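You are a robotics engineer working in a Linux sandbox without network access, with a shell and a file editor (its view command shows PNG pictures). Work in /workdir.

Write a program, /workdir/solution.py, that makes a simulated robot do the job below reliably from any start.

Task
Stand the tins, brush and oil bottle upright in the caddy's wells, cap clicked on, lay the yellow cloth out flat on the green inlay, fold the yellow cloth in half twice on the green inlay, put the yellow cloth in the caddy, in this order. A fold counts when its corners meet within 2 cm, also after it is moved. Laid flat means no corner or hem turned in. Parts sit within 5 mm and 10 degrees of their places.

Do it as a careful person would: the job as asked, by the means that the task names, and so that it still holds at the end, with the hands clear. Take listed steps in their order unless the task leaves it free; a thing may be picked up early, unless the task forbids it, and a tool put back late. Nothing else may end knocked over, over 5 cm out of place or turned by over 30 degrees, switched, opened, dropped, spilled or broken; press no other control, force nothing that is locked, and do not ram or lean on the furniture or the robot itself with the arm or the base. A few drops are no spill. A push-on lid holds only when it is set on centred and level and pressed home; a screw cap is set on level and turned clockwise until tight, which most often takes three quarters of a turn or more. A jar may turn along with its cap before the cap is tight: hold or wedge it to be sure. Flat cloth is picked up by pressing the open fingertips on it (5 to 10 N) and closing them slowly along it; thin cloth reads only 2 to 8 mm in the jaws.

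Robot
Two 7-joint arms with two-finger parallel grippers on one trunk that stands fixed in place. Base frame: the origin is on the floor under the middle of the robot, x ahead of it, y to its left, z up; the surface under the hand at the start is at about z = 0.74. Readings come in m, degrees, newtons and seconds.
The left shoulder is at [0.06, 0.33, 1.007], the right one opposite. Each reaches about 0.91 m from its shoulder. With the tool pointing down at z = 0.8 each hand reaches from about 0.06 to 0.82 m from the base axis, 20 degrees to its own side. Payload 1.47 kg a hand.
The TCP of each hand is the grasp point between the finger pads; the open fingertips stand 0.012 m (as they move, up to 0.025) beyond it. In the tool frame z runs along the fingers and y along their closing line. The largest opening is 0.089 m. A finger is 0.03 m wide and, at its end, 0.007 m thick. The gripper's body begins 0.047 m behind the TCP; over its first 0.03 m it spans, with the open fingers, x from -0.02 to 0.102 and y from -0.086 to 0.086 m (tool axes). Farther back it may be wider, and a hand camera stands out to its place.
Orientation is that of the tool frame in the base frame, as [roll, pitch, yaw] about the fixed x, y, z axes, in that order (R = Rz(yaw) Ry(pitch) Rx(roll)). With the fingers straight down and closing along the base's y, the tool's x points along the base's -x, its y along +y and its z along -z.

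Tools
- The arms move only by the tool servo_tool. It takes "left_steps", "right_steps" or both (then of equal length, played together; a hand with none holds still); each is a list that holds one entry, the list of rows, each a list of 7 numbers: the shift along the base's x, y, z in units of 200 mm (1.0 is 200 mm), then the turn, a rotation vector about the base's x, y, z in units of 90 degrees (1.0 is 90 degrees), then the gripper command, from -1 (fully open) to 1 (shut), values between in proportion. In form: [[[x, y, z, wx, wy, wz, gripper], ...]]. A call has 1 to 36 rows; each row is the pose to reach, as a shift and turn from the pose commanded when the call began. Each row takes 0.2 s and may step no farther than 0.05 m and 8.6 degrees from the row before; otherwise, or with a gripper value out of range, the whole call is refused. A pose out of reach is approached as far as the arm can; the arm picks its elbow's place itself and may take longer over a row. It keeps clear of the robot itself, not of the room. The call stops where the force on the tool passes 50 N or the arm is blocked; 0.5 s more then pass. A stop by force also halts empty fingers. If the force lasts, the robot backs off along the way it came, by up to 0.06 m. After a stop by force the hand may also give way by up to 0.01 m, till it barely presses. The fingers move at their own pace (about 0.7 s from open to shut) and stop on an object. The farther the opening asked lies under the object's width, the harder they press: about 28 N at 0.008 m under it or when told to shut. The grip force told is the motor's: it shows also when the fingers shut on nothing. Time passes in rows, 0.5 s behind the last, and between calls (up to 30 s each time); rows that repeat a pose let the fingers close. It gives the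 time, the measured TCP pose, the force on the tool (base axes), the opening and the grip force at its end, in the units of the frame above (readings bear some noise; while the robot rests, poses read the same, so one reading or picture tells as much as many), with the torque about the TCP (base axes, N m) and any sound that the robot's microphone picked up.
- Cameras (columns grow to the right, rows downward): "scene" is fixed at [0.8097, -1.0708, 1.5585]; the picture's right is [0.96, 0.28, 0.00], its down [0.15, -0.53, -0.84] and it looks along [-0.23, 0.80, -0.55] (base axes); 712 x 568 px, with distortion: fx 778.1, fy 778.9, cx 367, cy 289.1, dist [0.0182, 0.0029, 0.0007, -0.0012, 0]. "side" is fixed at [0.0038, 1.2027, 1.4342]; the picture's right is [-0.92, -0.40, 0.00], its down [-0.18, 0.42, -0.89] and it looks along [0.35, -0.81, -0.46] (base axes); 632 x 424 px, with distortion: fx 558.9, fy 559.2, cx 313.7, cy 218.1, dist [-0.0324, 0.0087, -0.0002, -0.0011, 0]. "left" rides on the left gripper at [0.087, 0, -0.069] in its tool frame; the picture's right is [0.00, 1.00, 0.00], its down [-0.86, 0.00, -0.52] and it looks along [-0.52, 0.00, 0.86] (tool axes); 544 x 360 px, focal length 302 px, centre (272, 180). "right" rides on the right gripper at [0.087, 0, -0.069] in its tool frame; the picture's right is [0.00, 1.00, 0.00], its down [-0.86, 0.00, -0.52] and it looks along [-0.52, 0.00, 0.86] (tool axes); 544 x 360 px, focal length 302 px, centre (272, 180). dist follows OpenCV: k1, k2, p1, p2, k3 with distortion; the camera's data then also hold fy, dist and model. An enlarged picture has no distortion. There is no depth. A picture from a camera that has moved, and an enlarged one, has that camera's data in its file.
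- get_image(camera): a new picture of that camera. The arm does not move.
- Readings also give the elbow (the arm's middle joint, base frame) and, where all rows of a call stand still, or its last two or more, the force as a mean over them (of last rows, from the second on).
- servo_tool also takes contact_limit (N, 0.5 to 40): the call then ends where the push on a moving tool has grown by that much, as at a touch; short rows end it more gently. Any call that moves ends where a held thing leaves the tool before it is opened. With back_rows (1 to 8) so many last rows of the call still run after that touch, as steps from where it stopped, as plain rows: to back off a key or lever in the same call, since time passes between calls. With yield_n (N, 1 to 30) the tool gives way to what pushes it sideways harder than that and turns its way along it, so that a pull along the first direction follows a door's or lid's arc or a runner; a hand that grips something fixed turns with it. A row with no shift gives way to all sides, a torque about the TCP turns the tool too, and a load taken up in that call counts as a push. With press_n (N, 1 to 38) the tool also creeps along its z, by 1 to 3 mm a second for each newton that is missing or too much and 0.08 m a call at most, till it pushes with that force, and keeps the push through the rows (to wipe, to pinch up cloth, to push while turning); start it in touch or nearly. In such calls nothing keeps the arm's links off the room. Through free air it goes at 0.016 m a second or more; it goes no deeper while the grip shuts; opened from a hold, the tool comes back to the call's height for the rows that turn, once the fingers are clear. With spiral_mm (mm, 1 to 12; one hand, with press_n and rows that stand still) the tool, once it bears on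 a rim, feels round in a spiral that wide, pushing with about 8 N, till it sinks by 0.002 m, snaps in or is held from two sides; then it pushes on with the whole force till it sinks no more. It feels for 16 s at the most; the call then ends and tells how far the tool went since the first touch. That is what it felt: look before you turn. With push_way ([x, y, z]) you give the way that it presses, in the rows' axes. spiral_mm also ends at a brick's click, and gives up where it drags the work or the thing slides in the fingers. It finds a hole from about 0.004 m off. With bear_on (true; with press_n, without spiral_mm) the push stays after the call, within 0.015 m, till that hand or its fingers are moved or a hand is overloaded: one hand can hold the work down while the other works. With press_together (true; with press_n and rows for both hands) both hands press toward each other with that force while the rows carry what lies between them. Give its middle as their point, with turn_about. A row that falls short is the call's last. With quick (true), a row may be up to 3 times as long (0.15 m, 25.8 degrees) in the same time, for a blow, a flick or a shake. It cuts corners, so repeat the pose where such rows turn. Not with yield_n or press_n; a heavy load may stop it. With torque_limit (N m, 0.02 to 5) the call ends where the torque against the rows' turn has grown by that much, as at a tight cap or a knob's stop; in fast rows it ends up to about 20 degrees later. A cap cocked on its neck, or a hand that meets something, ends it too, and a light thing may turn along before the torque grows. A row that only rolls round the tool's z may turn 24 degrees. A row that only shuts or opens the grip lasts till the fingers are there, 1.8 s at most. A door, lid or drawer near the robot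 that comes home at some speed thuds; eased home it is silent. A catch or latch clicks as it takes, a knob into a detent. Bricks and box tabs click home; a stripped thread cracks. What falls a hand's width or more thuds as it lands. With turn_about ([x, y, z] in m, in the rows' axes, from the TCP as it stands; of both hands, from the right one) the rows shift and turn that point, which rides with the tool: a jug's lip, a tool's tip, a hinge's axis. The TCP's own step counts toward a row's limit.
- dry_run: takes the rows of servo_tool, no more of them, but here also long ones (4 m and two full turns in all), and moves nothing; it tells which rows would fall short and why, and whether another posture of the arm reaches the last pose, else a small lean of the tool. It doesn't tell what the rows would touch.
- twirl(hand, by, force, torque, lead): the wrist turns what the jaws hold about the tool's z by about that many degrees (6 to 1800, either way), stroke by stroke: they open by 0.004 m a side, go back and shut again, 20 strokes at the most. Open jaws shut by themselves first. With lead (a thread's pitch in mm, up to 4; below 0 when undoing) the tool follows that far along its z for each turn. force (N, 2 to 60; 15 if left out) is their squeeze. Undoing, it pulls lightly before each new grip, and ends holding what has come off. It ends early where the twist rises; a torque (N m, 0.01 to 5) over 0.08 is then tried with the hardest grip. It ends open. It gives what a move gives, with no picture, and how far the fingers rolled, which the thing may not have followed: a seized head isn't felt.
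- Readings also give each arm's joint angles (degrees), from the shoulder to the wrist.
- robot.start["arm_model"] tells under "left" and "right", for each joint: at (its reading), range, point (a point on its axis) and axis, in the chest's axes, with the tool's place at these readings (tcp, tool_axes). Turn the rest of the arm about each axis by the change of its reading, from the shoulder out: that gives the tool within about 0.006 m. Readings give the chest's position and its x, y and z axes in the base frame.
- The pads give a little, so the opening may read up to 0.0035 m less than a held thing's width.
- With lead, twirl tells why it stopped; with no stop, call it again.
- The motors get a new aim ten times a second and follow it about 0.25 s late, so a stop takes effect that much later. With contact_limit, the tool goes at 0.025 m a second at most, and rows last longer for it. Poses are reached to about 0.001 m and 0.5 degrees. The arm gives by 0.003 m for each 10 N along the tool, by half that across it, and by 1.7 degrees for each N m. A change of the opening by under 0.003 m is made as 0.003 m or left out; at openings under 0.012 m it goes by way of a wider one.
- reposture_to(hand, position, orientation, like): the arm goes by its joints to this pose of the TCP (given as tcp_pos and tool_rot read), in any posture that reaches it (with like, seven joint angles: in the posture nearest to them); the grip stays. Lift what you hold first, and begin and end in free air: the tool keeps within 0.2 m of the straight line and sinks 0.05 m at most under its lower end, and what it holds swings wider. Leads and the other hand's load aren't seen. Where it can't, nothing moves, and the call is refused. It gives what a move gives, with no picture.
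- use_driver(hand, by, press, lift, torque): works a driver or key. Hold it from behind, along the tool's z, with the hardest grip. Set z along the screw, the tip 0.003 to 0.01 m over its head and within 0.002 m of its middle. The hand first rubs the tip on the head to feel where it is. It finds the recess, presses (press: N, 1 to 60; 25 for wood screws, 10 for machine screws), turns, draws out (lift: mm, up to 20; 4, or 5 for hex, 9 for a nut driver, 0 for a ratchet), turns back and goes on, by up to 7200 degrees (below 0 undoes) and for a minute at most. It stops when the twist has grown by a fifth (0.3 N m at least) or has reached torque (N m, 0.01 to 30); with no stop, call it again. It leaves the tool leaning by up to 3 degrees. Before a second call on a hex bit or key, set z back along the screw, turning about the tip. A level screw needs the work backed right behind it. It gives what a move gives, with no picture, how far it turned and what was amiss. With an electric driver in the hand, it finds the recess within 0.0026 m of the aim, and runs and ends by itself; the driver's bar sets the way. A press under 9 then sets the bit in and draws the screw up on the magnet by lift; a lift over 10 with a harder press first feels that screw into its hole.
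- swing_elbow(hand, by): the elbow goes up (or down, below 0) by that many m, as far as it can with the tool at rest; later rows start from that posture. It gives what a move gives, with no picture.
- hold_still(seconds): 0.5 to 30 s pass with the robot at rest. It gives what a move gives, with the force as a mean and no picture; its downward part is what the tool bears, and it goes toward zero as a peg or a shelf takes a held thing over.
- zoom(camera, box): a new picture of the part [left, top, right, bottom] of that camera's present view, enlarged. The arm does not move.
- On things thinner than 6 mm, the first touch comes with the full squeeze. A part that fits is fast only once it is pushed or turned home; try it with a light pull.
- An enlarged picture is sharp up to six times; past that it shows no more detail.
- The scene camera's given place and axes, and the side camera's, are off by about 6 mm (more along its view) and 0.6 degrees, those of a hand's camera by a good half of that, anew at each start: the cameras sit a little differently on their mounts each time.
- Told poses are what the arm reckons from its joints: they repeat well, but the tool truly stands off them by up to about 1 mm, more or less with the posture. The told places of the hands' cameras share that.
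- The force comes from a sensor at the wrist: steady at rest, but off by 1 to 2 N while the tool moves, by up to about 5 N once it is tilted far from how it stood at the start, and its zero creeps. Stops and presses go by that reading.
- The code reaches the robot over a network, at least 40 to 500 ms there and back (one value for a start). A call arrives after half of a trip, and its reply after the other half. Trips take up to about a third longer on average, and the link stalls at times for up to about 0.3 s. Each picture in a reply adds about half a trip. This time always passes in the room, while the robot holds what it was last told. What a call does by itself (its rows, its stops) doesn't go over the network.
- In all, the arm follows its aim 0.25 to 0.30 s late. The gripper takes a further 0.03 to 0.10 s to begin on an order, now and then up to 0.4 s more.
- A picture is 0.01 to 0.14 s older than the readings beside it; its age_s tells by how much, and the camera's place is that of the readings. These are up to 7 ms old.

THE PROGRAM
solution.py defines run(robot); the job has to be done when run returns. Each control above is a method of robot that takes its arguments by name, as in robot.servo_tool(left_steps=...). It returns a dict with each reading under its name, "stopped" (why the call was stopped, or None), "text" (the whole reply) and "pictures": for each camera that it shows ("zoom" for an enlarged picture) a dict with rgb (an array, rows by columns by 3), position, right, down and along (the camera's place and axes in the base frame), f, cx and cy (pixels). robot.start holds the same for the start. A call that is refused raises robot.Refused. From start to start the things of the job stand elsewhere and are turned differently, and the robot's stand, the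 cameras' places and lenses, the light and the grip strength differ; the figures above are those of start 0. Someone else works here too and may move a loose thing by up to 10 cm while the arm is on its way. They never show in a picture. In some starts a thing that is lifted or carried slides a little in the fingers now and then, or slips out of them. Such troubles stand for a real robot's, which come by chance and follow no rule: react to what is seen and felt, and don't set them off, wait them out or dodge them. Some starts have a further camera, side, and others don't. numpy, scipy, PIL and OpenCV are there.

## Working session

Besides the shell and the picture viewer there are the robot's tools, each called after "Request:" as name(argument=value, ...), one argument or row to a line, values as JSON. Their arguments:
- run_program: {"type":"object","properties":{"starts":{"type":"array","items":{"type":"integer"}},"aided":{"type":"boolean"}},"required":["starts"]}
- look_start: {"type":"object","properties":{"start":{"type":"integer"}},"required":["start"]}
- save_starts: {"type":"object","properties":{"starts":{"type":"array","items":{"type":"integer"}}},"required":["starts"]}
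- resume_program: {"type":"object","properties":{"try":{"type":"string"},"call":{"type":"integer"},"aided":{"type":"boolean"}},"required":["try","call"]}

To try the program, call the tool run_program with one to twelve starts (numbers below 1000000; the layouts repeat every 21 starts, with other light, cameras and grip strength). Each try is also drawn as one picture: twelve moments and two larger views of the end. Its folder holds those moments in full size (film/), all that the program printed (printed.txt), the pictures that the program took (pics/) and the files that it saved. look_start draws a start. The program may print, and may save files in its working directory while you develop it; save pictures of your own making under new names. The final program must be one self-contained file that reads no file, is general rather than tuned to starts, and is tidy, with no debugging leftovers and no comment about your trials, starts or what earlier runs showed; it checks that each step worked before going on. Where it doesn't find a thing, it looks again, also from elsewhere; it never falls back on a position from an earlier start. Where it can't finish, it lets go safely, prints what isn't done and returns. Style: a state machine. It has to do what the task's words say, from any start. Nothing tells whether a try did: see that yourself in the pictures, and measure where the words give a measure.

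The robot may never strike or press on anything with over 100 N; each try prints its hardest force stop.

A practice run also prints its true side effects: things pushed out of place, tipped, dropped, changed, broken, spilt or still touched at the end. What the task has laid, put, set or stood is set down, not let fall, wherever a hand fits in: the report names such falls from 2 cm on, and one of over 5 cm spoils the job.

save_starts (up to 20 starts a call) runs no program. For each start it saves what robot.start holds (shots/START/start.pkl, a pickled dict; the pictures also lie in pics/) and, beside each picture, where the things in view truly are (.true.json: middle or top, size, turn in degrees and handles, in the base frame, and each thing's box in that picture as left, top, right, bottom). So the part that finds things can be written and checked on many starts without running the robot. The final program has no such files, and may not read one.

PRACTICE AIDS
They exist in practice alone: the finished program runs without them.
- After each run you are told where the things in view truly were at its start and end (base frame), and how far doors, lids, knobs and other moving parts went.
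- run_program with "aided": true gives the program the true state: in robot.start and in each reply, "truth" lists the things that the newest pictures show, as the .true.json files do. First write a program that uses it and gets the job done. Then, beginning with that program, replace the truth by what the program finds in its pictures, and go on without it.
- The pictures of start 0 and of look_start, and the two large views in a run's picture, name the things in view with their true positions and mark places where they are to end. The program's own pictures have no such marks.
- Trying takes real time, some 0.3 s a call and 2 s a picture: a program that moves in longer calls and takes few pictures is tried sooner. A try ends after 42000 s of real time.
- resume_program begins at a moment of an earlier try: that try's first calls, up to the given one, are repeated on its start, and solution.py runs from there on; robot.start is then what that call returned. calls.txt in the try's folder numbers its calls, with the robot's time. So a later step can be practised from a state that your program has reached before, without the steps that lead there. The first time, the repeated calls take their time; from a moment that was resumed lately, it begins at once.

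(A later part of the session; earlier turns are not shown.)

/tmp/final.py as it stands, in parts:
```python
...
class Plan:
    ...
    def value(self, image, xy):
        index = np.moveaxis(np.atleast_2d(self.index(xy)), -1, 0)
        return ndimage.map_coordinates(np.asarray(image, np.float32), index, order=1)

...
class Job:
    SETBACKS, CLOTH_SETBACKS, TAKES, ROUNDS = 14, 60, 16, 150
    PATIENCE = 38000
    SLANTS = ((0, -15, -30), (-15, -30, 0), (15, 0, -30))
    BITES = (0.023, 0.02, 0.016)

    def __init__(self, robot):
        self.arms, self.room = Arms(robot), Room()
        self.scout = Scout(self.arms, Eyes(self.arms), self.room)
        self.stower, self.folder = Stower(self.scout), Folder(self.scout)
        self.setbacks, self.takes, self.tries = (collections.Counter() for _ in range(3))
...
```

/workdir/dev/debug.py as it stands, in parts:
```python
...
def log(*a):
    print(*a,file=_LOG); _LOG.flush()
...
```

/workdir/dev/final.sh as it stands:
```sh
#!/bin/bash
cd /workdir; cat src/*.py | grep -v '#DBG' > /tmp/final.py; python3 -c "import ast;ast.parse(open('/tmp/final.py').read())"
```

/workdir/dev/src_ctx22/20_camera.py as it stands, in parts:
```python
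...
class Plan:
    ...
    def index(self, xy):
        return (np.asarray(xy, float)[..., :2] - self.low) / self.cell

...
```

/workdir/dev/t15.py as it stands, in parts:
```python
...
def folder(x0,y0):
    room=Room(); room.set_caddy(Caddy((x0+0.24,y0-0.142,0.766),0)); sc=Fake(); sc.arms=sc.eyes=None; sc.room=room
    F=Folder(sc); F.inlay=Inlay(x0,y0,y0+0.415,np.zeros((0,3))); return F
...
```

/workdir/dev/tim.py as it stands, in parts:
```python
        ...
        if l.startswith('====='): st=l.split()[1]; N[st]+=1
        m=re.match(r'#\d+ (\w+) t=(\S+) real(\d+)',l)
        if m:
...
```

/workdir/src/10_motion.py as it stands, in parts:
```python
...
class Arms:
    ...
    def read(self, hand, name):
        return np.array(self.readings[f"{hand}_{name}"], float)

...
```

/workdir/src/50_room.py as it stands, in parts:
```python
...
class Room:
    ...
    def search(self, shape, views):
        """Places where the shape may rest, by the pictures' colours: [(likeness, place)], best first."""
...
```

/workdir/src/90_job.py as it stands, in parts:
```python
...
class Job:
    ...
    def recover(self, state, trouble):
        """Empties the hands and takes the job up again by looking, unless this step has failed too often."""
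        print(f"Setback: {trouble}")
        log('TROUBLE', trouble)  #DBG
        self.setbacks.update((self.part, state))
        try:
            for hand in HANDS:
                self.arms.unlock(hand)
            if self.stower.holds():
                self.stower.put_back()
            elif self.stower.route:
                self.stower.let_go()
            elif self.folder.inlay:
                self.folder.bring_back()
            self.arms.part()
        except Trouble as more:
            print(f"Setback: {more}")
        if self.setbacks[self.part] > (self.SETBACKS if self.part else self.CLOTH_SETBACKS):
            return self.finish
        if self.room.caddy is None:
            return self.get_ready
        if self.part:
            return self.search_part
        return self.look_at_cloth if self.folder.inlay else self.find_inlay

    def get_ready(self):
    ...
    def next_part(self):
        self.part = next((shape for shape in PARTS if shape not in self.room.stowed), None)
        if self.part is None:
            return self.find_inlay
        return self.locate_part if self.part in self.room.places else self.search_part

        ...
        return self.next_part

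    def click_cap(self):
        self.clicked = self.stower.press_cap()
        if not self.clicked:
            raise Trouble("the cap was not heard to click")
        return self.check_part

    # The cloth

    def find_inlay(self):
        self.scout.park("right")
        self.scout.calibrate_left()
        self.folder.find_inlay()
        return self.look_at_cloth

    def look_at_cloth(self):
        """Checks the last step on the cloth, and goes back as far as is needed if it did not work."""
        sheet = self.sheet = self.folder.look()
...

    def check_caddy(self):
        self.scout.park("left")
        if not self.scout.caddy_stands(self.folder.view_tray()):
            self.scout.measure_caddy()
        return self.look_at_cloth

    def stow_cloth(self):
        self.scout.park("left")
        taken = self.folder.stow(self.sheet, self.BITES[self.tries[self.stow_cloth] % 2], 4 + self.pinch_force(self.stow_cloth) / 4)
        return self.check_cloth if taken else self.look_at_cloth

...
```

```bash
cd /workdir; sed -n 262,286p runs/128_start116/log.txt | cut -c1-330; sed -n 400,420p runs/128_start116/log.txt | cut -c1-250; cat dev/debug.py | head -120; cat dev/lab22.py
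```

```text
===== carry_part oil bottle 154
#155 servo_tool t=199.4 real5  n17 R[0.7384, -0.4172, 0.8392][0, 0, 0] F[0.1, 0.0, -0.4] w0.03 g26.6
#156 get_image t=None real1 {'camera': 'right'}
#157 zoom t=None real1 {'camera': 'right', 'box': [42, 59, 497, 360]}
   held [ 0.4  0.  -0.1] 0.5 0.36
      vs truth [-3.   2.4 -1.9] truth [0.741, -0.419, 0.827] -85.0 0
      vs truth [-2.6  2.4 -1.8] truth [0.741, -0.419, 0.827] -85.0 0
===== put_part oil bottle 157
#158 servo_tool t=200.4 real1  n1 R[0.7391, -0.4171, 0.8384][0, 0, 0] F[0.0, 0.2, -0.5] w0.03 g26.8
#159 servo_tool t=202.3 real3 {'contact_limit': 4} n10 R[0.7389, -0.4177, 0.8182][0, 0, 0] F[-0.5, 0.3, -0.8] w0.03 g26.5 | stopped in row 7 (right hand): the force on the tool changed by as much as was asked; the commanded pose now lies on the row's line, as far along as the tool got
   put short 17.8
#160 servo_tool t=220.7 real33 {'press_n': 8, 'push_way': [0, 0, -1], 'spiral_mm': 4} n2 R[0.7391, -0.4177, 0.7995][-1, 1, 0] F[-1.9, -0.4, 8.1] w0.0296 g26.8 | the right tool went since the first touch: [-0.0004, 0.0003, 0.0]
#161 servo_tool t=221.5 real2  n1 R[0.7392, -0.4177, 0.7994][-1, 1, 0] F[-1.9, -0.7, 7.9] w0.0296 g26.5
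#162 servo_tool t=222.3 real1 {'contact_limit': 4} n1 R[0.7393, -0.4176, 0.7994][0, 1, 0] F[-0.6, -0.8, 8.8] w0.0296 g26.8
   spiral short -1.0
#163 servo_tool t=224.0 real2  n2 R[0.7391, -0.4177, 0.7994][0, 1, 0] F[-0.1, 0.6, 0.4] w0.0416 g0.1
#164 servo_tool t=225.6 real1  n5 R[0.7381, -0.4156, 0.8667][0, 0, 0] F[-0.2, 0.2, 0.0] w0.0416 g0.2
===== check_part oil bottle 164
#165 servo_tool t=230.6 real4  n22 R[0.7152, -0.3772, 0.9198][120, 2, -3] F[-0.3, -0.2, 0.1] w0.0868 g0.0
#166 get_image t=None real0 {'camera': 'right'}
#167 zoom t=None real1 {'camera': 'right', 'box': [181, 126, 361, 246]}
   CHECK [1.8 0.3 0. ] [0.001 0.001 1.   ] 0.904
      vs truth [-1.5  3.1 -0.7] truth [0.742, -0.42, 0.787] -88.0 0
   caddy check [4.5 0.6 0. ] -0.85 0.34
===== next_part oil bottle 167
#231 servo_tool t=330.4 real3  n12 L[0.3592, 0.3806, 1.0803][0, 0, 0] F[0.4, 0.0, 0.3] w0.0888 g0.1
   posture left [  3.3 -34.7  -9.  129.   -5.2  85.3  -4.1] [-0.0631  0.345   1.2769] -0.035
#232 servo_tool t=333.6 real3  n9 R[0.6591, -0.2875, 1.0003][0, 31, 0] F[0.1, 2.3, -0.9] w0.0888 g0.0
#233 get_image t=None real0 {'camera': 'right'}
   caddy check [ 3.8  1.3 -0. ] -0.25 0.36
#234 servo_tool t=336.6 real2  n10 R[0.5224, -0.297, 1.1156][45, 22, 22] F[0.0, 1.8, -1.5] w0.0888 g0.0
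   posture right [ 56.3 -33.3 -48.7 122.   -6.7  55.5 -35.7] [ 0.0198 -0.462   1.2711] -0.137
#235 get_image t=None real0 {'camera': 'right'}
#236 servo_tool t=341.0 real3  n14 R[0.6806, -0.341, 0.9285][110, 0, 0] F[0.2, 0.6, 0.0] w0.0888 g0.0
#237 get_image t=None real0 {'camera': 'right'}
#238 servo_tool t=346.1 real4  n18 R[0.6616, -0.3804, 0.9301][16, 27, 0] F[0.2, 1.8, -1.1] w0.0888 g0.0
#239 servo_tool t=347.4 real1  n3 R[0.6596, -0.3897, 0.931][0, 31, 0] F[0.0, 1.8, -1.0] w0.0888 g0.1
#240 get_image t=None real0 {'camera': 'right'}
#241 servo_tool t=351.6 real3  n18 R[0.6771, -0.4318, 0.9289][-94, 4, 0] F[0.3, 0.7, 0.4] w0.0888 g0.1
#242 servo_tool t=352.8 real1  n3 R[0.6803, -0.4377, 0.9277][-110, 0, 0] F[-0.1, 0.5, 0.7] w0.0888 g0.2
#243 get_image t=None real0 {'camera': 'right'}
   caddy [ 0.70206616 -0.31974364  0.76538248] -2.8055077575121143 0.7364130434782609 []
===== finish None 243
#244 servo_tool t=357.7 real4  n18 L[0.3604, 0.38, 1.0802][0, 0, 0] F[0.1, 0.1, 0.3] w0.0888 g0.1 n18 R[0.3594, -0.3801, 1.0794][0, 0, 0] F[-0.5, 0.0, 0.0] w0.0888 g0.1
   posture left [  3.2 -34.3  -8.9 128.8  -5.2  85.2  -3.6] [-0.0621  0.3449  1.278 ] -0.034
   posture right [ 134.1   38.9 -155.2  128.6   15.4   87.7  -26.6] [-0.0261 -0.209   1.2652] 0.101

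# ---- development only
import time as _time, pickle as _pickle
_LOG=open('log.txt','w')
def log(*a):
    print(*a,file=_LOG); _LOG.flush()
_call0=Arms.call
_N=[0]; _T0=_time.time(); TRUTH={}
def _call(self,name,**k):
    t=_time.time()
    try: r=_call0(self,name,**k)
    except Trouble as e:
        log('REFUSED',e); raise
    _N[0]+=1
    s=f'#{_N[0]} {name} t={r.get("time_s")} real{_time.time()-t:.0f}'
    if name=='servo_tool':
        s+=' '+str({a:b for a,b in k.items() if 'steps' not in a} or '')
        for h in HANDS:
            if h+'_steps' in k:
                s+=f' n{len(k[h+"_steps"][0])} {h[0].upper()}{np.round(self.pose(h)[:3],4).tolist()}{np.round(self.pose(h)[3:6]).astype(int).tolist()} F{r[h+"_wrist_force"]} w{r[h+"_width"]} g{r[h+"_finger_force"]}'
        extra=[l for l in r['text'].split('\n') if not l.startswith(('time_s','left_','right_','chest','left joints','right joints'))]
        if extra: s+=' | '+' '.join(extra)[:200]
    elif name=='dry_run': s+=' '+r['text'][:400]
    else: s+=' '+str(k)
    if r.get('truth'):
        for x in r['truth']:
            TRUTH[x['name']+('T' if 'top' in x else '')]=x
    log(s)
    return r
Arms.call=_call
for _x in []: pass
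def truth0(robot):
    for x in robot.start.get('truth',[]): TRUTH[x['name']+('T' if 'top' in x else '')]=x
def logcloth(tag=''):
    if 'yellow cloth' not in TRUTH: return None
    t=TRUTH['yellow cloth']; c=np.array(t['own_corners'])
    log('   CLOTH',tag,t['own_corners'],t['lies_open'],t['top_z'],'sides',np.round(np.linalg.norm(c-np.roll(c,-1,0),axis=1),3))
    return c

NAMES={POLISH:'polish tin',WAX:'wax tin',BOTTLE:'oil bottle',CAP:'black bottle cap',BRUSH:'dusting brush'}
def logtruth(shape,place):
    t=TRUTH.get(NAMES[shape])
    if t: log('      vs truth',np.round((place[0]-t['centre'])*1000,1),'truth',t['centre'],t['yaw'],t['tilt'])
_K=[0]
def keep(tag,*things):
    _pickle.dump((things,TRUTH.get('yellow cloth')),open(f'k{_K[0]:02d}_{tag}.pkl','wb')); log('   kept',_K[0],tag); _K[0]+=1
def bare(v):
    return {k:x for k,x in v.__dict__.items() if k not in ('tones','colours','clear')}
def logsheet(F,S,views,tag='look'):
    keep(tag,[bare(v) for v in views],(F.inlay.near,F.inlay.right-0.33*(tag=='tray')))
    if S is None: return
    o=np.array([F.inlay.near,F.inlay.right]); t=TRUTH.get('yellow cloth'); s=''
    if t:
        c=np.array(t['own_corners']); d=np.linalg.norm(c[:,None]-c[None],axis=2)
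        s=f" | open {t['lies_open']} c {((c-[*o,0.741])*1000).round().astype(int).tolist()} pairs {[round(1000*d[i,j]) for i,j in ((0,3),(1,2),(0,1),(2,3),(0,2),(1,3))]}"
    log(f"   SHEET k{_K[0]-1} area {S.area/LONG/SHORT:.3f} L {[round(1000*S.length(a)) for a in (0.1,0.9)]} W {[round(1000*S.width(a)) for a in (0.1,0.9)]} short {[round(v*1000) for v in S.shortfalls()] if S.nearly_open else ''} over {(F.inlay.overhang(S.border)*1000).round().astype(int).tolist()}"+s)
def logcloth2(F,tag):
    if 'yellow cloth' not in TRUTH: return
    F.arms.call('get_image',camera='scene'); o=np.array([F.inlay.near,F.inlay.right,0.741])
    log('   ',tag,((np.array(TRUTH['yellow cloth']['own_corners'])-o)*1000).round().astype(int).tolist(),'tips',[((tip_of(F.arms.pose(h))-o)*1000).round().astype(int).tolist() for h in HANDS])

def loggape(rise,back,point,shifts):
    t=TRUTH.get('yellow cloth'); s=''
    if t:
        c=np.array(t['own_corners']); c=c[np.linalg.norm((c-point)[:,:2],axis=1)<0.05]; s=((c-point)*1000).round().astype(int).tolist()
    log('   GAPE',round(1000*np.hypot(rise,back),1),'rise',round(rise*1000,1),'back',round(back*1000,1),[(round(1000*float(a),1),round(float(b),2)) for a,b in shifts],'truth',s)
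def _l(self):
    self.folder.look(); self.check_caddy(); return self.finish
Job.look_at_cloth=_l
```

```bash
cd /workdir; head -c 1500 runs/128_start116/calls.txt; echo; ls runs/128_start116/pics | head; ls runs/128_start116/pics | wc -l; grep -n "BITES\|stow_cloth" dev/src_ctx22/90_job.py; for r in 127_start116 128_start116; do grep -o "real[0-9]*" runs/$r/log.txt | head -150 | sed 's/real//' | paste -sd+ | bc; done; for d in runs/126_* runs/128_*; do grep "caddy check" $d/log.txt | tail -1; done; df -h /workdir | tail -1
```

```text
1 4.6 s servo_tool
2 9.2 s servo_tool
3 11.7 s servo_tool
4 14.3 s servo_tool
5 14.3 s get_image
6 18.0 s servo_tool
7 18.1 s get_image
8 22.3 s servo_tool
9 23.5 s servo_tool
10 23.6 s get_image
11 27.8 s servo_tool
12 29.1 s servo_tool
13 29.1 s get_image
14 34.3 s servo_tool
15 36.9 s servo_tool
16 37.0 s get_image
17 39.6 s servo_tool
18 41.1 s reposture_to
19 41.1 s get_image
20 45.1 s servo_tool
21 45.1 s get_image
22 45.3 s zoom
23 45.6 s dry_run
24 49.2 s servo_tool
25 49.3 s get_image
26 49.4 s zoom
27 51.5 s servo_tool
28 53.0 s servo_tool
29 56.0 s servo_tool
30 56.1 s get_image
31 56.1 s zoom
32 57.0 s servo_tool
33 59.9 s servo_tool
34 61.1 s servo_tool
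35 62.7 s servo_tool
36 63.7 s servo_tool
37 63.8 s get_image
38 63.8 s zoom
39 68.2 s servo_tool
40 68.2 s get_image
41 68.4 s zoom
42 68.8 s dry_run
43 73.5 s servo_tool
44 73.6 s get_image
45 73.7 s zoom
46 76.0 s servo_tool
47 77.5 s servo_tool
48 81.1 s servo_tool
49 81.2 s get_image
50 81.2 s zoom
51 82.1 s servo_tool
52 84.7 s servo_tool
53 86.0 s servo_tool
54 87.5 s servo_tool
55 91.2 s servo_tool
56 91.2 s get_image
57 91.3 s zoom
58 95.6 s servo_tool
59 95.7 s get_image
60 95.8 s zoom
61 101.3 s dry_run
62 104.2 s servo_tool
63 104.3 s get_image
64 104.3 s zoom
65 106.6 s servo_tool
66 107.6 s servo_tool
67 111.3 s servo_tool
68 112.5 s servo_tool
69 113.9 s servo_tool
70 118.5 s servo_tool
71 120.5 s servo_tool
72 120.5 s get_image
73 123.2 s servo_tool
74 124.6 s reposture_to
75 124.7 s get_image
76 1
000_left.json
000_left.png
000_right.json
000_right.png
000_scene.json
000_scene.png
000_side.json
000_side.png
007_right.json
007_right.png
164
11:    BITES = (0.023, 0.02, 0.016)
138:        if self.folds == 1 and self.tries[self.fold_cloth_again] > 2 or self.tries[self.stow_cloth] > 5:
143:            return self.stow_cloth if self.tries[self.check_corners] else self.check_corners
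216:            return self.stow_cloth
220:    def stow_cloth(self):
225:        tries = self.tries[self.stow_cloth]
226:        taken = self.folder.stow(self.sheet, self.BITES[tries % 3], 4 + self.pinch_force(self.stow_cloth) / 4, tries < 4)
   caddy check [3.9 1.1 0. ] -1.64 0.88
   caddy check [-0.2  3.  -0. ] 0.14 0.77
   caddy check [ 0.7  0.2 -0. ] -0.13 0.67
   caddy check [-0.5  0.2 -0. ] 0.14 0.85
   caddy check [-0.5 -0.5  0. ] 0.07 0.85
   caddy check [ 0.1 -0.4 -0. ] 0.02 0.88
   caddy check [ 0.4  1.  -0. ] -0.12 0.88
   caddy check [-0.2  0.1  0. ] 0.01 0.9
   caddy check [0.2 0.5 0. ] -0.06 0.88
   caddy check [-0.3  0.1  0. ] 0.01 0.81
   caddy check [0.1 0.4 0. ] 0.06 0.9
   caddy check [ 0.  -1.1  0. ] 0.06 0.69
   caddy check [ 3.8  1.3 -0. ] -0.25 0.36
   caddy check [ 0.8 -0.3  0. ] 0.03 0.7
   caddy check [ 0.3  0.  -0. ] 0.08 0.87
   caddy check [0.9 0.7 0. ] 0.06 0.88
   caddy check [0.  0.1 0. ] 0.01 0.82
   caddy check [ 0.4 -0.5  0. ] -0.05 0.82
   caddy check [ 0.   0.3 -0. ] 0.03 0.89
   caddy check [0.1 0.3 0. ] -0.02 0.96
   caddy check [0.5 0.1 0. ] -0.0 0.79
   caddy check [ 0.8  0.5 -0. ] 0.1 0.71
   caddy check [-0.1  0.4  0. ] -0.05 0.7
   caddy check [ 0.2 -0.3 -0. ] 0.01 0.74
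/dev/vda        252G  7.5G   74G  10% /bash: bc: command not found
bash: bc: command not found
```

```bash
cd /workdir; cat dev/flow.py; python3 dev/flow.py '124_*' | cut -c1-400
```

```text
import sys,re,glob,numpy as np
for d in sorted(glob.glob('/workdir/runs/'+sys.argv[1]),key=lambda d:int(d.split('start')[-1])):
    out=[];state=''
    for l in open(d+'/log.txt'):
        t=l.split()
        if not t: continue
        if t[0]=='=====':
            state=t[1]
            m={'settle_cloth':'s','crease_cloth':'K','smooth_cloth':'m','fold_cloth_again':'G','press_cloth':'i','square_cloth':'q','fold_cloth':'F','stow_cloth':'STOW'}.get(state)
            if m: out.append(m)
        if t[0]=='choose': out.append('c')
        if t[0]=='PINCH' and state=='spread_cloth' and t[1] in('3','4','8','9'): out.append('p' if t[1] in '34' else 'f')
        if t[0]=='TAUT': out.append(f'({float(t[1])*100:.0f})')
        if t[0]=='TROUBLE': out.append('!')
        if t[0]=='UNWIND': out.append('U')
        if t[0]=='SHEET':
            s=f' {t[1][1:]}:{float(t[3])*100:.0f}'
            m=re.search(r'pairs (.*)',l)
            if m:
                p=eval(m.group(1))
                if max(p)<120: s+=f'<<{max(p)}>>'
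                elif max(p[:2])<60: s+=f'<{p[0]},{p[1]}>'
            out.append(s)
    print(d.split('start')[-1],''.join(out)[:900])
103 UU 0:18c(36) 1:57c(27) 2:99K 3:96c(27) 4:100FU 5:51<5,10>GUU 8:26<<18>>STOW 10:27<<22>> 11:27c(29) 12:51c(48) 13:50c(26) 14:88c(27) 15:99K 16:95
104 UU 0:25 1:40c(19) 2:80c(27) 3:100K 4:99c(26)UU 5:100qUU 6:100FUU 7:51<9,18>GU 10:42c 11:46c(31) 12:96c(39) 13:89c(25) 14:90c(25)UU 15:100K 16:97c(25) 17:100c(27) 18:100F 19:51<5,8>GU 22:26<<10>>STOW 24:26<<9>>
105 UU 0:19c(40) 1:50c(26) 2:75c(38) 3:83c(36) 4:88c(26) 5:85c(27) 6:102K 7:100c(27)U 8:101q 9:100q 10:101F 11:52<4,3>GUU 14:28<<47>> 15:30c(31) 16:55c(37) 17:74c(25) 18:97
106 UUUU!!!!UUU 0:23c(36) 1:42c(38) 2:41c(48) 3:48c(27)UU 4:99K 5:98c(27) 6:100F 7:51<3,5>GU 10:26<<17>>STOW 12:26<<12>>
107 UU!UU!U 0:20c(37) 1:67c(24) 2:88c(23) 3:88c(23) 4:97c(25)U 5:99K 6:98c(27) 7:100q 8:100F 9:51<4,7>GU 12:26<<11>>STOW 14:26<<13>> 16:27<<13>> 17:36c(31) 18:66c(37) 19:74
108 UUUU 0:20c(18) 1:25 2:27c(35) 3:70c(39) 4:89c(26)U 5:99K 6:97c(27)U 7:100q 8:100F 9:52<26,31>GU 12:45c(47) 13:50c(26) 14:92c(25)UU 15:96c(26)U 16:92c(26)U 17:97Uc(38) 20:90
109 UU!UU!UU! 0:26 1:23 2:28c! 3:34c(22) 4:67c(32) 5:84c(27)UU 6:93c(27) 7:100KU 8:98c(28) 9:94c(27) 10:101c(27)U 11:101F 12:51<5,2>GUU 15:26<<9>>STOW 17:26<<9>> 19:27<<9>> 20:37
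110 UUU 0:22 1:29c(36) 2:67c(31) 3:84c(26)U 4:100K 5:97c(27) 6:99F 7:51<10,5>G 10:26<<13>>STOW 12:26<<13>>
111 UUU!U 0:19c(32) 1:66c(38) 2:95c(27) 3:100K 4:99c(26)U 5:100q 6:100FU 7:51<15,12>GU 10:26<<18>>STOW 12:26<<16>> 14:28<<16>> 15:20c(32) 16:88c(37) 17:84c(27)U 18:101
112 UU 0:26 1:28c(30) 2:77c(40) 3:90c(27) 4:100K 5:96c(27)U 6:100q 7:101F 8:51<12,5>GU 11:26<<26>>STOW 13:26<<25>>STOWU 14:27<<25>> 15:24c(29) 16:26c(28) 17:70c(27)U 18:98K 19:97
113 U 0:22c(28) 1:73c(26) 2:83c(25)UU 3:96KU 4:91c(26) 5:91c(26)UU 6:96c(26) 7:91c(26) 8:96c(26) 9:97F 10:49<4,5>G 13:25<<21>>STOWU 15:25<<20>>STOWU 16:25<<20>>STOWU 17:25<<20>>STOW 18:27<<22>> 19:27<<22>> 20:34
114 UU!U!!!!!!!!!!!!!!
```

```bash
cd /workdir; cp -r src dev/src_ctx23; python3 - <<'E'
import re,sys
sys.path.insert(0,'dev')
for r in ('127_start116','128_start116'):
    L=[l for l in open(f'runs/{r}/log.txt') if l.startswith('#')]
    n=min(len(L),13)
    print(r,len(L),sum(int(re.search(r'real(\d+)',l).group(1)) for l in L[:n]))
p='src/90_job.py'; s=open(p).read()
s=s.replace("""        if self.part is None:
            return self.find_inlay
""","""        if self.part is None:
            return self.check_caddy
""")
old=s[s.index("    def check_caddy(self):"):s.index("    def stow_cloth(self):")]
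s=s.replace(old,"")
s=s.replace("""    # The cloth

""","""    # The cloth

"""+old.replace("return self.look_at_cloth","return self.look_at_cloth if self.folder.inlay else self.find_inlay"))
s=s.replace("""            return self.search_part
        return self.look_at_cloth if self.folder.inlay else self.find_inlay
""","""            return self.search_part
        return self.look_at_cloth if self.folder.inlay else self.check_caddy
""")
open(p,'w').write(s)
E
diff dev/src_ctx23/90_job.py src/90_job.py; cat dev/tim.py | head -30; python3 dev/tim.py '124_*' | cut -c1-250 | tail -25
```

```text
127_start116 32 21
128_start116 245 25
57c57
<         return self.look_at_cloth if self.folder.inlay else self.find_inlay
---
>         return self.look_at_cloth if self.folder.inlay else self.check_caddy
69c69
<             return self.find_inlay
---
>             return self.check_caddy
124a125,130
>     def check_caddy(self):
>         self.scout.park("left")
>         if not self.scout.caddy_stands(self.folder.view_tray()):
>             self.scout.measure_caddy()
>         return self.look_at_cloth if self.folder.inlay else self.find_inlay
> 
220,225d225
< 
<     def check_caddy(self):
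<         self.scout.park("left")
<         if not self.scout.caddy_stands(self.folder.view_tray()):
<             self.scout.measure_caddy()
<         return self.look_at_cloth
import glob,re,sys,collections
T=collections.Counter();N=collections.Counter();S=collections.Counter();C=collections.Counter();K=collections.Counter();KN=collections.Counter()
for d in glob.glob('runs/'+sys.argv[1]):
    st=None;t0=0
    for l in open(d+'/log.txt'):
        if l.startswith('====='): st=l.split()[1]; N[st]+=1
        m=re.match(r'#\d+ (\w+) t=(\S+) real(\d+)',l)
        if m:
            T[st]+=int(m.group(3));C[st]+=1;K[m.group(1)]+=int(m.group(3));KN[m.group(1)]+=1
            if m.group(2)!='None': S[st]+=float(m.group(2))-t0; t0=float(m.group(2))
for s,t in T.most_common(): print(f"{s:20s} n{N[s]:4d} real {t:6d} each {t/N[s]:6.1f} sim each {S[s]/N[s]:5.1f} calls each {C[s]/N[s]:.1f}")
print(sum(T.values()),K,KN)
spread_cloth         n 100 real  33292 each  332.9 sim each  56.6 calls each 25.3
fold_cloth_again     n  12 real   7157 each  596.4 sim each  94.2 calls each 44.7
stow_cloth           n  13 real   3408 each  262.2 sim each  39.8 calls each 20.8
fold_cloth           n  12 real   2803 each  233.6 sim each  43.5 calls each 18.4
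crease_cloth         n  14 real   2036 each  145.4 sim each  33.5 calls each 15.0
look_at_cloth        n 164 real   1689 each   10.3 sim each   8.8 calls each 5.5
take_part            n 101 real   1130 each   11.2 sim each  12.7 calls each 6.8
locate_part          n 103 real    726 each    7.0 sim each   6.7 calls each 4.2
carry_part           n  83 real    716 each    8.6 sim each   5.1 calls each 3.3
put_part             n  79 real    645 each    8.2 sim each   7.9 calls each 4.1
search_part          n  39 real    419 each   10.7 sim each  12.9 calls each 6.4
get_ready            n  12 real    290 each   24.2 sim each  28.2 calls each 12.3
check_part           n  67 real    256 each    3.8 sim each   2.7 calls each 3.0
square_cloth         n   7 real    236 each   33.7 sim each  12.6 calls each 7.1
click_cap            n  11 real    174 each   15.8 sim each  13.8 calls each 5.5
find_inlay           n  11 real    170 each   15.5 sim each  17.6 calls each 7.7
check_corners        n   9 real    127 each   14.1 sim each  14.8 calls each 8.1
check_cloth          n   7 real    103 each   14.7 sim each  15.2 calls each 9.4
finish               n  12 real     27 each    2.2 sim each   3.3 calls each 1.0
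55404 Counter({'servo_tool': 52833, 'get_image': 1479, 'zoom': 450, 'dry_run': 441, 'reposture_to': 201}) Counter({'servo_tool': 5218, 'get_image': 1185, 'zoom': 534, 'dry_run': 290, 'reposture_to': 93})
```

```bash
cd /workdir; cat src/10_motion.py
```

```text
import collections
import contextlib
import functools
import itertools
import time

import cv2
import numpy as np
from scipy import ndimage
from scipy.spatial.transform import Rotation

# ----------------------------------------------------------------------------
# Geometry of the robot
#
# A hand pose is the vector [x, y, z, face, lean_x, lean_y, opening]: the TCP,
# the azimuth of the camera's side of the hand, the lean of the fingers from
# straight down (degrees, toward where they point) and the jaws' opening.
# ----------------------------------------------------------------------------

HANDS = ("left", "right")
SIDE = {"left": 1, "right": -1}
SHOULDER = {h: np.array([0.06, 0.33 * SIDE[h], 1.007]) for h in HANDS}
WIDE = 0.089
PAD = 0.0147
REACH = 0.632
STRAY = 0.001
UP = np.array([0.0, 0.0, 1.0])
CAMERA_MOUNT = np.array([0.087, 0.0, -0.069])


class Trouble(Exception):
    """A step did not work out; the state machine decides what comes next."""


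def norm(v):
    return float(np.linalg.norm(v))


def unit(v):
    v = np.asarray(v, float)
    return v / (np.linalg.norm(v) + 1e-12)


def heading(degrees):
    return np.array([np.cos(np.radians(degrees)), np.sin(np.radians(degrees))])


def azimuth(v):
    return float(np.degrees(np.arctan2(v[1], v[0])))


def wrap(degrees, period=360.0):
    return (degrees + period / 2) % period - period / 2


def across(v):
    return np.array([-v[1], v[0]])


def at(xy, z):
    return np.array([xy[0], xy[1], z], float)


def pose(p, face=0.0, lean=(0.0, 0.0), opening=WIDE):
    """A hand pose. A single number as lean tips the fingers toward the camera's side."""
    if np.isscalar(lean):
        lean = lean * heading(face)
    return np.array([p[0], p[1], p[2], face, lean[0], lean[1], opening], float)


def moved(q, by=(0.0, 0.0, 0.0), z=None, opening=None):
    q = np.array(q, float)
    q[:3] += by
    if z is not None:
        q[2] = z
    if opening is not None:
        q[6] = opening
    return q


def lean_matrix(lean):
    return Rotation.from_rotvec([lean[1], -lean[0], 0.0], degrees=True).as_matrix()


def axes(q):
    """The tool's axes (columns) in the base frame."""
    c, s = heading(q[3])
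    return lean_matrix(q[4:6]) @ np.array([[c, s, 0.0], [s, -c, 0.0], [0.0, 0.0, -1.0]])


def face_and_lean(frame, near):
    z = frame[:, 2]
    lean = unit(z[:2]) * np.degrees(np.arccos(np.clip(-z[2], -1, 1)))
    face = azimuth(lean_matrix(lean).T @ frame[:, 0])
    return near + wrap(face - near), lean


def outward(hand, p):
    return azimuth(np.asarray(p)[:2] - SHOULDER[hand][:2])


def wrist(hand, q):
    z = axes(q)[:, 2]
    flange = q[:3] - 0.247 * z
    d = at(heading(outward(hand, flange)), -0.15)
    return flange - 0.076 * unit(d - (d @ z) * z)


def in_reach(hand, q):
    return (norm(wrist(hand, q) - SHOULDER[hand]) < REACH
            and abs(q[3] - outward(hand, q)) < 160)


def drawn_in(hand, q):
    """The pose, brought toward the shoulder as far as is needed to reach it."""
    excess = norm(wrist(hand, q) - SHOULDER[hand]) - REACH + 0.01
    return moved(q, at(-max(excess, 0) * heading(outward(hand, q)), 0))


def tip_length(opening):
    """How far the fingertips stand beyond the TCP."""
    return 0.025 - 0.0131 * ((opening - 0.017) / 0.072) ** 2


def tip_of(q):
    return q[:3] + tip_length(q[6]) * axes(q)[:, 2]


def by_tip(hand, tip, face, lean=(0.0, 0.0)):
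    """The pose that has the shut fingertips at a point, leaned on away from the shoulder until it is in reach."""
    q = pose(tip, face, lean, 0.0)
    while True:
        q[:3] = tip - tip_length(0.0) * axes(q)[:, 2]
        if norm(wrist(hand, q) - SHOULDER[hand]) < REACH - 0.004 or norm(q[4:6]) > 80:
            return q
        q[4:6] += heading(outward(hand, tip))


@functools.lru_cache(maxsize=256)
def hand_model(opening):
    """Spheres (x, y, z, radius in the tool's axes) that trace the fingers and cover the rest of the hand."""
    half, tip = opening / 2, tip_length(opening)
    parts = []
    for s in (-1, 1):
        for back, thick in ((0, 0.007), (0.011, 0.01), (0.023, 0.013), (0.036, 0.016)):
            parts += [(x, s * (half + y), tip - back, 0) for x in (-PAD, -PAD / 2, 0, PAD / 2, PAD) for y in (0, thick)]
        parts += [(0, s * (half + 0.016), tip - 0.05, 0.016), (0, s * (half + 0.026), -0.062, 0.019),
                  (0, s * 0.022, -0.077, 0.03), (0, s * 0.015, -0.115, 0.04)]
    parts += [(0, 0, -z, 0.048) for z in (0.16, 0.2, 0.24, 0.28)]
    parts += [(*CAMERA_MOUNT, 0.02), (0.06, 0, -0.1, 0.014), (-0.053, 0, -0.112, 0.03)]
    return np.array(parts)


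def hand_spheres(q):
    model = hand_model(round(q[6], 3))
    return q[:3] + model[:, :3] @ axes(q).T, model[:, 3]


def lowest(q):
    centres, radii = hand_spheres(q)
    return (centres[:, 2] - radii).min()


def strain(hand, q):
    """How awkward a pose is for the arm; infinite if it is out of reach."""
    if not in_reach(hand, q):
        return np.inf
    span = norm(wrist(hand, q) - SHOULDER[hand])
    back = -q[4:6] @ heading(outward(hand, q))
    return (max(0, span - 0.57) * 15 + max(0, 0.33 - span) * 15 + max(0, back) / 25
            + max(0, abs(q[3] - outward(hand, q)) - 120) / 40)


def pose_of(hand, p, frame, opening):
    face, lean = face_and_lean(frame, outward(hand, p))
    return pose(p, face, lean, opening)


def wrist_spheres(hand, q):
    """The wrist, with the motor that stands out to one side of it or the other."""
    w = wrist(hand, q)
    side = unit(np.cross(axes(q)[:, 2], at(heading(outward(hand, w)), -0.15)))
    return w + np.outer((-0.11, 0.0, 0.11), side), np.array([0.045, 0.055, 0.045])


def arm_spheres(hand, q):
    """The hand and the forearm, with the elbow taken to be up."""
    centres, radii = hand_spheres(q)
    w = wrist(hand, q)
    span = min(norm(w - SHOULDER[hand]), 0.645)
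    along = unit(w - SHOULDER[hand])
    a = (span ** 2 + 0.298 ** 2 - 0.351 ** 2) / (2 * span)
    elbow = SHOULDER[hand] + a * along + np.sqrt(max(0.298 ** 2 - a ** 2, 0)) * unit(UP - along[2] * along)
    forearm = np.linspace(w, elbow, 8)
    return np.vstack([centres, forearm]), np.concatenate([radii, np.full(8, 0.055)])


def gap_between(a, b):
    distance = np.linalg.norm(a[0][:, None] - b[0][None], axis=2)
    return float((distance - a[1][:, None] - b[1][None]).min())


def arms_gap(left, right):
    return gap_between(arm_spheres("left", left), arm_spheres("right", right))


def by_hand(stations):
    """A list of {hand: pose} as {hand: [poses]}."""
    return {h: [poses[h] for poses in stations] for h in stations[0]}


class Arms:
    """Moves the hands along straight pieces between poses and keeps the last readings."""

    def __init__(self, robot):
        self.robot = robot
        self.readings = robot.start
        self.snaps = 0
        self.opening = {h: 0.0 if robot.start[h + "_finger_force"] > 4 else robot.start[h + "_width"]
                        for h in HANDS}

    def call(self, name, **arguments):
        try:
            reply = getattr(self.robot, name)(**arguments)
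        except self.robot.Refused as refusal:
            raise Trouble(f"{name} was refused: {refusal}") from None
        if "left_tcp_pos" in reply:
            self.readings = reply
            self.snaps += any("heard" in line and "snap" in line for line in reply["text"].splitlines())
        return reply

    def read(self, hand, name):
        return np.array(self.readings[f"{hand}_{name}"], float)

    def width(self, hand):
        return float(self.read(hand, "width"))

    def force(self, hand):
        return self.read(hand, "wrist_force")

    def frame(self, hand):
        return Rotation.from_euler("xyz", self.read(hand, "tool_rot"), degrees=True).as_matrix()

    def pose(self, hand):
        p = self.read(hand, "tcp_pos")
        roll = self.read(hand, "joint angles")[6]
        near = azimuth(p - self.read(hand, "elbow")) + SIDE[hand] * roll
        face, lean = face_and_lean(self.frame(hand), near)
        return pose(p, face, lean, self.opening[hand])

    def rows(self, ways, step, turn):
        """Cuts the ways of one or both hands into rows that they play together. Arms near each other
        take short rows, as the robot checks each against where the other one was."""
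        last = {h: self.pose(h) for h in ways}
        rows = {h: [] for h in ways}
        for goals in zip(*ways.values()):
            count, stride = 1, step
            if len(ways) == 2:
                passed = {h: np.linspace(last[h], q, 3) for h, q in zip(ways, goals)}
                stride = min(step, max(0.028, min(map(arms_gap, passed["left"], passed["right"]))))
            for h, q in zip(ways, goals):
                d = q - last[h]
                count = max(count, int(np.ceil(norm(d[:3]) / stride)),
                            int(np.ceil((abs(d[3]) + norm(d[4:6])) / turn)))
            for h, q in zip(ways, goals):
                rows[h] += [last[h] + (q - last[h]) * k / count for k in range(1, count + 1)]
                last[h] = q
        return rows

    def steps(self, hand, rows):
        """The rows in the servo's units; each turn is told the way round that follows on from the last."""
        p, frame = self.read(hand, "tcp_pos"), self.frame(hand)
        steps, last = [], np.zeros(3)
        for q in rows:
            turn = Rotation.from_matrix(axes(q) @ frame.T).as_rotvec(degrees=True)
            last = min(turn, turn - 360 * unit(turn), key=lambda t: norm(t - last))
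            steps.append([float(v) for v in (*(q[:3] - p) / 0.2, *last / 90, np.clip(1 - 2 * q[6] / WIDE, -1, 1))])
        return [steps]

    def move(self, ways, step=0.045, turn=7.0, **options):
        """Plays ways ({hand: [poses]}); returns why it was stopped, or None."""
        rows = self.rows(ways, step, turn)
        total, done = len(next(iter(rows.values()))), 0
        while done < total:
            count = min(36, total - done)
            for h in rows:
                start = self.pose(h)
                swing = [abs(q[3] - start[3]) + norm(q[4:6] - start[4:6]) for q in rows[h][done:done + count]]
                count = min([count] + [max(k, 1) for k, s in enumerate(swing) if s > 125])
            part = {h: rows[h][done:done + count] for h in rows}
            reply = self.call("servo_tool", **{h + "_steps": self.steps(h, part[h]) for h in part}, **options)
            for h in part:
                self.opening[h] = part[h][-1][6]
            done += count
            if reply["stopped"]:
                return reply["stopped"]
            if done < total and any(norm(self.read(h, "tcp_pos") - part[h][-1][:3]) > 0.004 for h in part):
                if any(norm(self.read(h, "tcp_pos") - part[h][-1][:3]) > 0.03 for h in part):
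                    return "fell short"
                rows, done = self.rows({h: rows[h][done:] for h in rows}, step * 1.02, turn * 1.02), 0
                total = len(next(iter(rows.values())))
        return None

    def go(self, ways, slack=0.012, **options):
        """A move through free air that has to arrive."""
        stopped = self.move(ways, **options)
        for h, way in ways.items():
            q = self.pose(h)
            if norm(q[:3] - way[-1][:3]) > slack or norm(q[3:6] - way[-1][3:6]) > 8:
                raise Trouble(f"the {h} hand did not arrive ({stopped or 'out of reach'})")

    def can_follow(self, ways):
        """Whether the robot's own check finds all of the ways in reach."""
        for coarse in (1, 1.5, 2, 3):
            rows = self.rows(ways, 0.1 * coarse, 25 * coarse)
            if all(len(part) <= 36 for part in rows.values()):
                break
        steps = {h + "_steps": self.steps(h, part[:36]) for h, part in rows.items()}
        return "every row is in reach" in self.call("dry_run", **steps)["text"]

    def shift(self, hand, by=(0.0, 0.0, 0.0), opening=None, **options):
        return self.move({hand: [moved(self.pose(hand), by, opening=opening)]}, **options)

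    def reposture(self, hand, by=(0.0, 0.0, 0.0)):
        """Goes to a plain posture with the elbow up and the wrist the right way round, and shifts the hand on the way."""
        joints = self.read(hand, "joint angles")
        bend, roll = (-joints[5], wrap(joints[6] + 180)) if abs(joints[4]) > 100 and joints[5] < 0 else joints[5:]
        log('   UNWIND', hand, joints)  #DBG
        with contextlib.suppress(Trouble):
            self.call("reposture_to", hand=hand, position=(self.read(hand, "tcp_pos") + by).tolist(),
                      orientation=self.read(hand, "tool_rot").tolist(), like=[0.0, -15.0, 0.0, 115.0, 0.0, float(bend), float(roll)])
        log('   UNWOUND', hand, self.read(hand, "joint angles"))  #DBG

    def is_wound_up(self, hand):
        """Whether the shoulder is twisted, the wrist is the wrong way round or the elbow has swung toward the other arm."""
        joints = self.read(hand, "joint angles")
        inward = SIDE[hand] * (arm_spheres(hand, self.pose(hand))[0][-1] - self.read(hand, "elbow"))[1]
        log('   posture', hand, joints, self.read(hand, "elbow"), round(inward, 3))  #DBG
        return np.abs(joints[[0, 2]]).max() > 115 or (abs(joints[4]) > 100 and joints[5] < 0) or inward > 0.05

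    def part(self):
        """Takes the hands apart where they stand in each other's way."""
        if arms_gap(*map(self.pose, HANDS)) < 0.07:
            for hand in (*HANDS, *HANDS):
                self.shift(hand, (0, 0.035 * SIDE[hand], 0.005), step=0.02, contact_limit=10)

    def unlock(self, hand):
        """Bends an elbow that has been stretched past straight, which no straight move can do."""
        if self.read(hand, "joint angles")[3] < 25:
            self.shift(hand, 0.06 * UP, step=0.01)
            self.reposture(hand, at(-0.07 * heading(outward(hand, self.pose(hand))), 0.05))
```

```bash
cd /workdir; dev/final.sh; sed 's/PATIENCE = 38000/PATIENCE = 25000/' /tmp/final.py > solution.py; wc solution.py; grep -nE "\blog[a-z0-9]*\(|keep\(|truth|DBG|open\(|pickle|TODO" solution.py | grep -v "np.log"; python3 - <<'E'
import ast,builtins,symtable,re,importlib.util
src=open('/workdir/solution.py').read()
spec=importlib.util.spec_from_file_location('s','/workdir/solution.py'); m=importlib.util.module_from_spec(spec); spec.loader.exec_module(m)
def walk(t):
    for s in t.get_symbols():
        if s.is_global() and s.is_referenced() and not hasattr(m,s.get_name()) and not hasattr(builtins,s.get_name()): print('undefined',s.get_name(),t.get_name())
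        if t.get_type()=='function' and s.is_local() and not s.is_referenced() and not s.is_parameter() and s.get_name()!='_' and not any(s.get_name() in [x.get_name() for x in c.get_symbols()] for c in t.get_children()): print('unused local',s.get_name(),t.get_name())
    for c in t.get_children(): walk(c)
walk(symtable.symtable(src,'s','exec'))
tree=ast.parse(src)
defs={n.name for n in ast.walk(tree) if isinstance(n,(ast.FunctionDef,ast.ClassDef))}
for d in defs:
    if len(re.findall(r'\b'+d+r'\b',src))<2 and not d.startswith('__'): print('unused def',d)
stored={n.attr for n in ast.walk(tree) if isinstance(n,ast.Attribute) and isinstance(n.ctx,ast.Store)}|defs|{n.id for n in ast.walk(tree) if isinstance(n,ast.Name) and isinstance(n.ctx,ast.Store)}
print('self attrs never set:',{n.attr for n in ast.walk(tree) if isinstance(n,ast.Attribute) and n.attr not in stored and (isinstance(n.value,ast.Name) and n.value.id in('self','sheet','room','arms','inlay','caddy') or isinstance(n.value,ast.Attribute) and n.value.attr in('folder','scout','stower','arms','room','eyes','inlay','caddy'))})
print(max(map(len,src.splitlines())))
E
cp solution.py dev/final_129.py; rm -rf __pycache__
```

```text
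  2602  16464 135231 solution.py
1631:    def nearly_open(self):
undefined h top
unused local back hand_model
unused local thick hand_model
unused local start move
unused local s clear
unused local ys clear
unused local zs clear
unused local labels pieces
unused local n skin
unused local colour skin
unused local s skin
unused local r skin
unused local a edges
unused local angle find
unused local near seeds
unused local raised way_to
unused local k way_to
unused local faces calibrate_left
unused local caddy adjust
unused local beside adjust
unused local offs grips
unused local awkward grips
unused local wells candidates
unused local best locate
unused local marks __init__
unused local side genexpr
unused local spin at
unused local half at
unused local share straighten
unused local first lifting
unused local low gape
unused local turn holds_for
unused local q nip
unused local q unpinch
unused local height let_go
unused local lift bring_back
unused local score take_corners
unused local creased spread
unused local ends settle
unused local by settle
unused local inset settle
unused local pull square
unused local far square
unused local points crease
unused local aside take_line
unused local shift take_line
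unused local deeper take_line
unused local opening take_line
self attrs never set: set()
139
```

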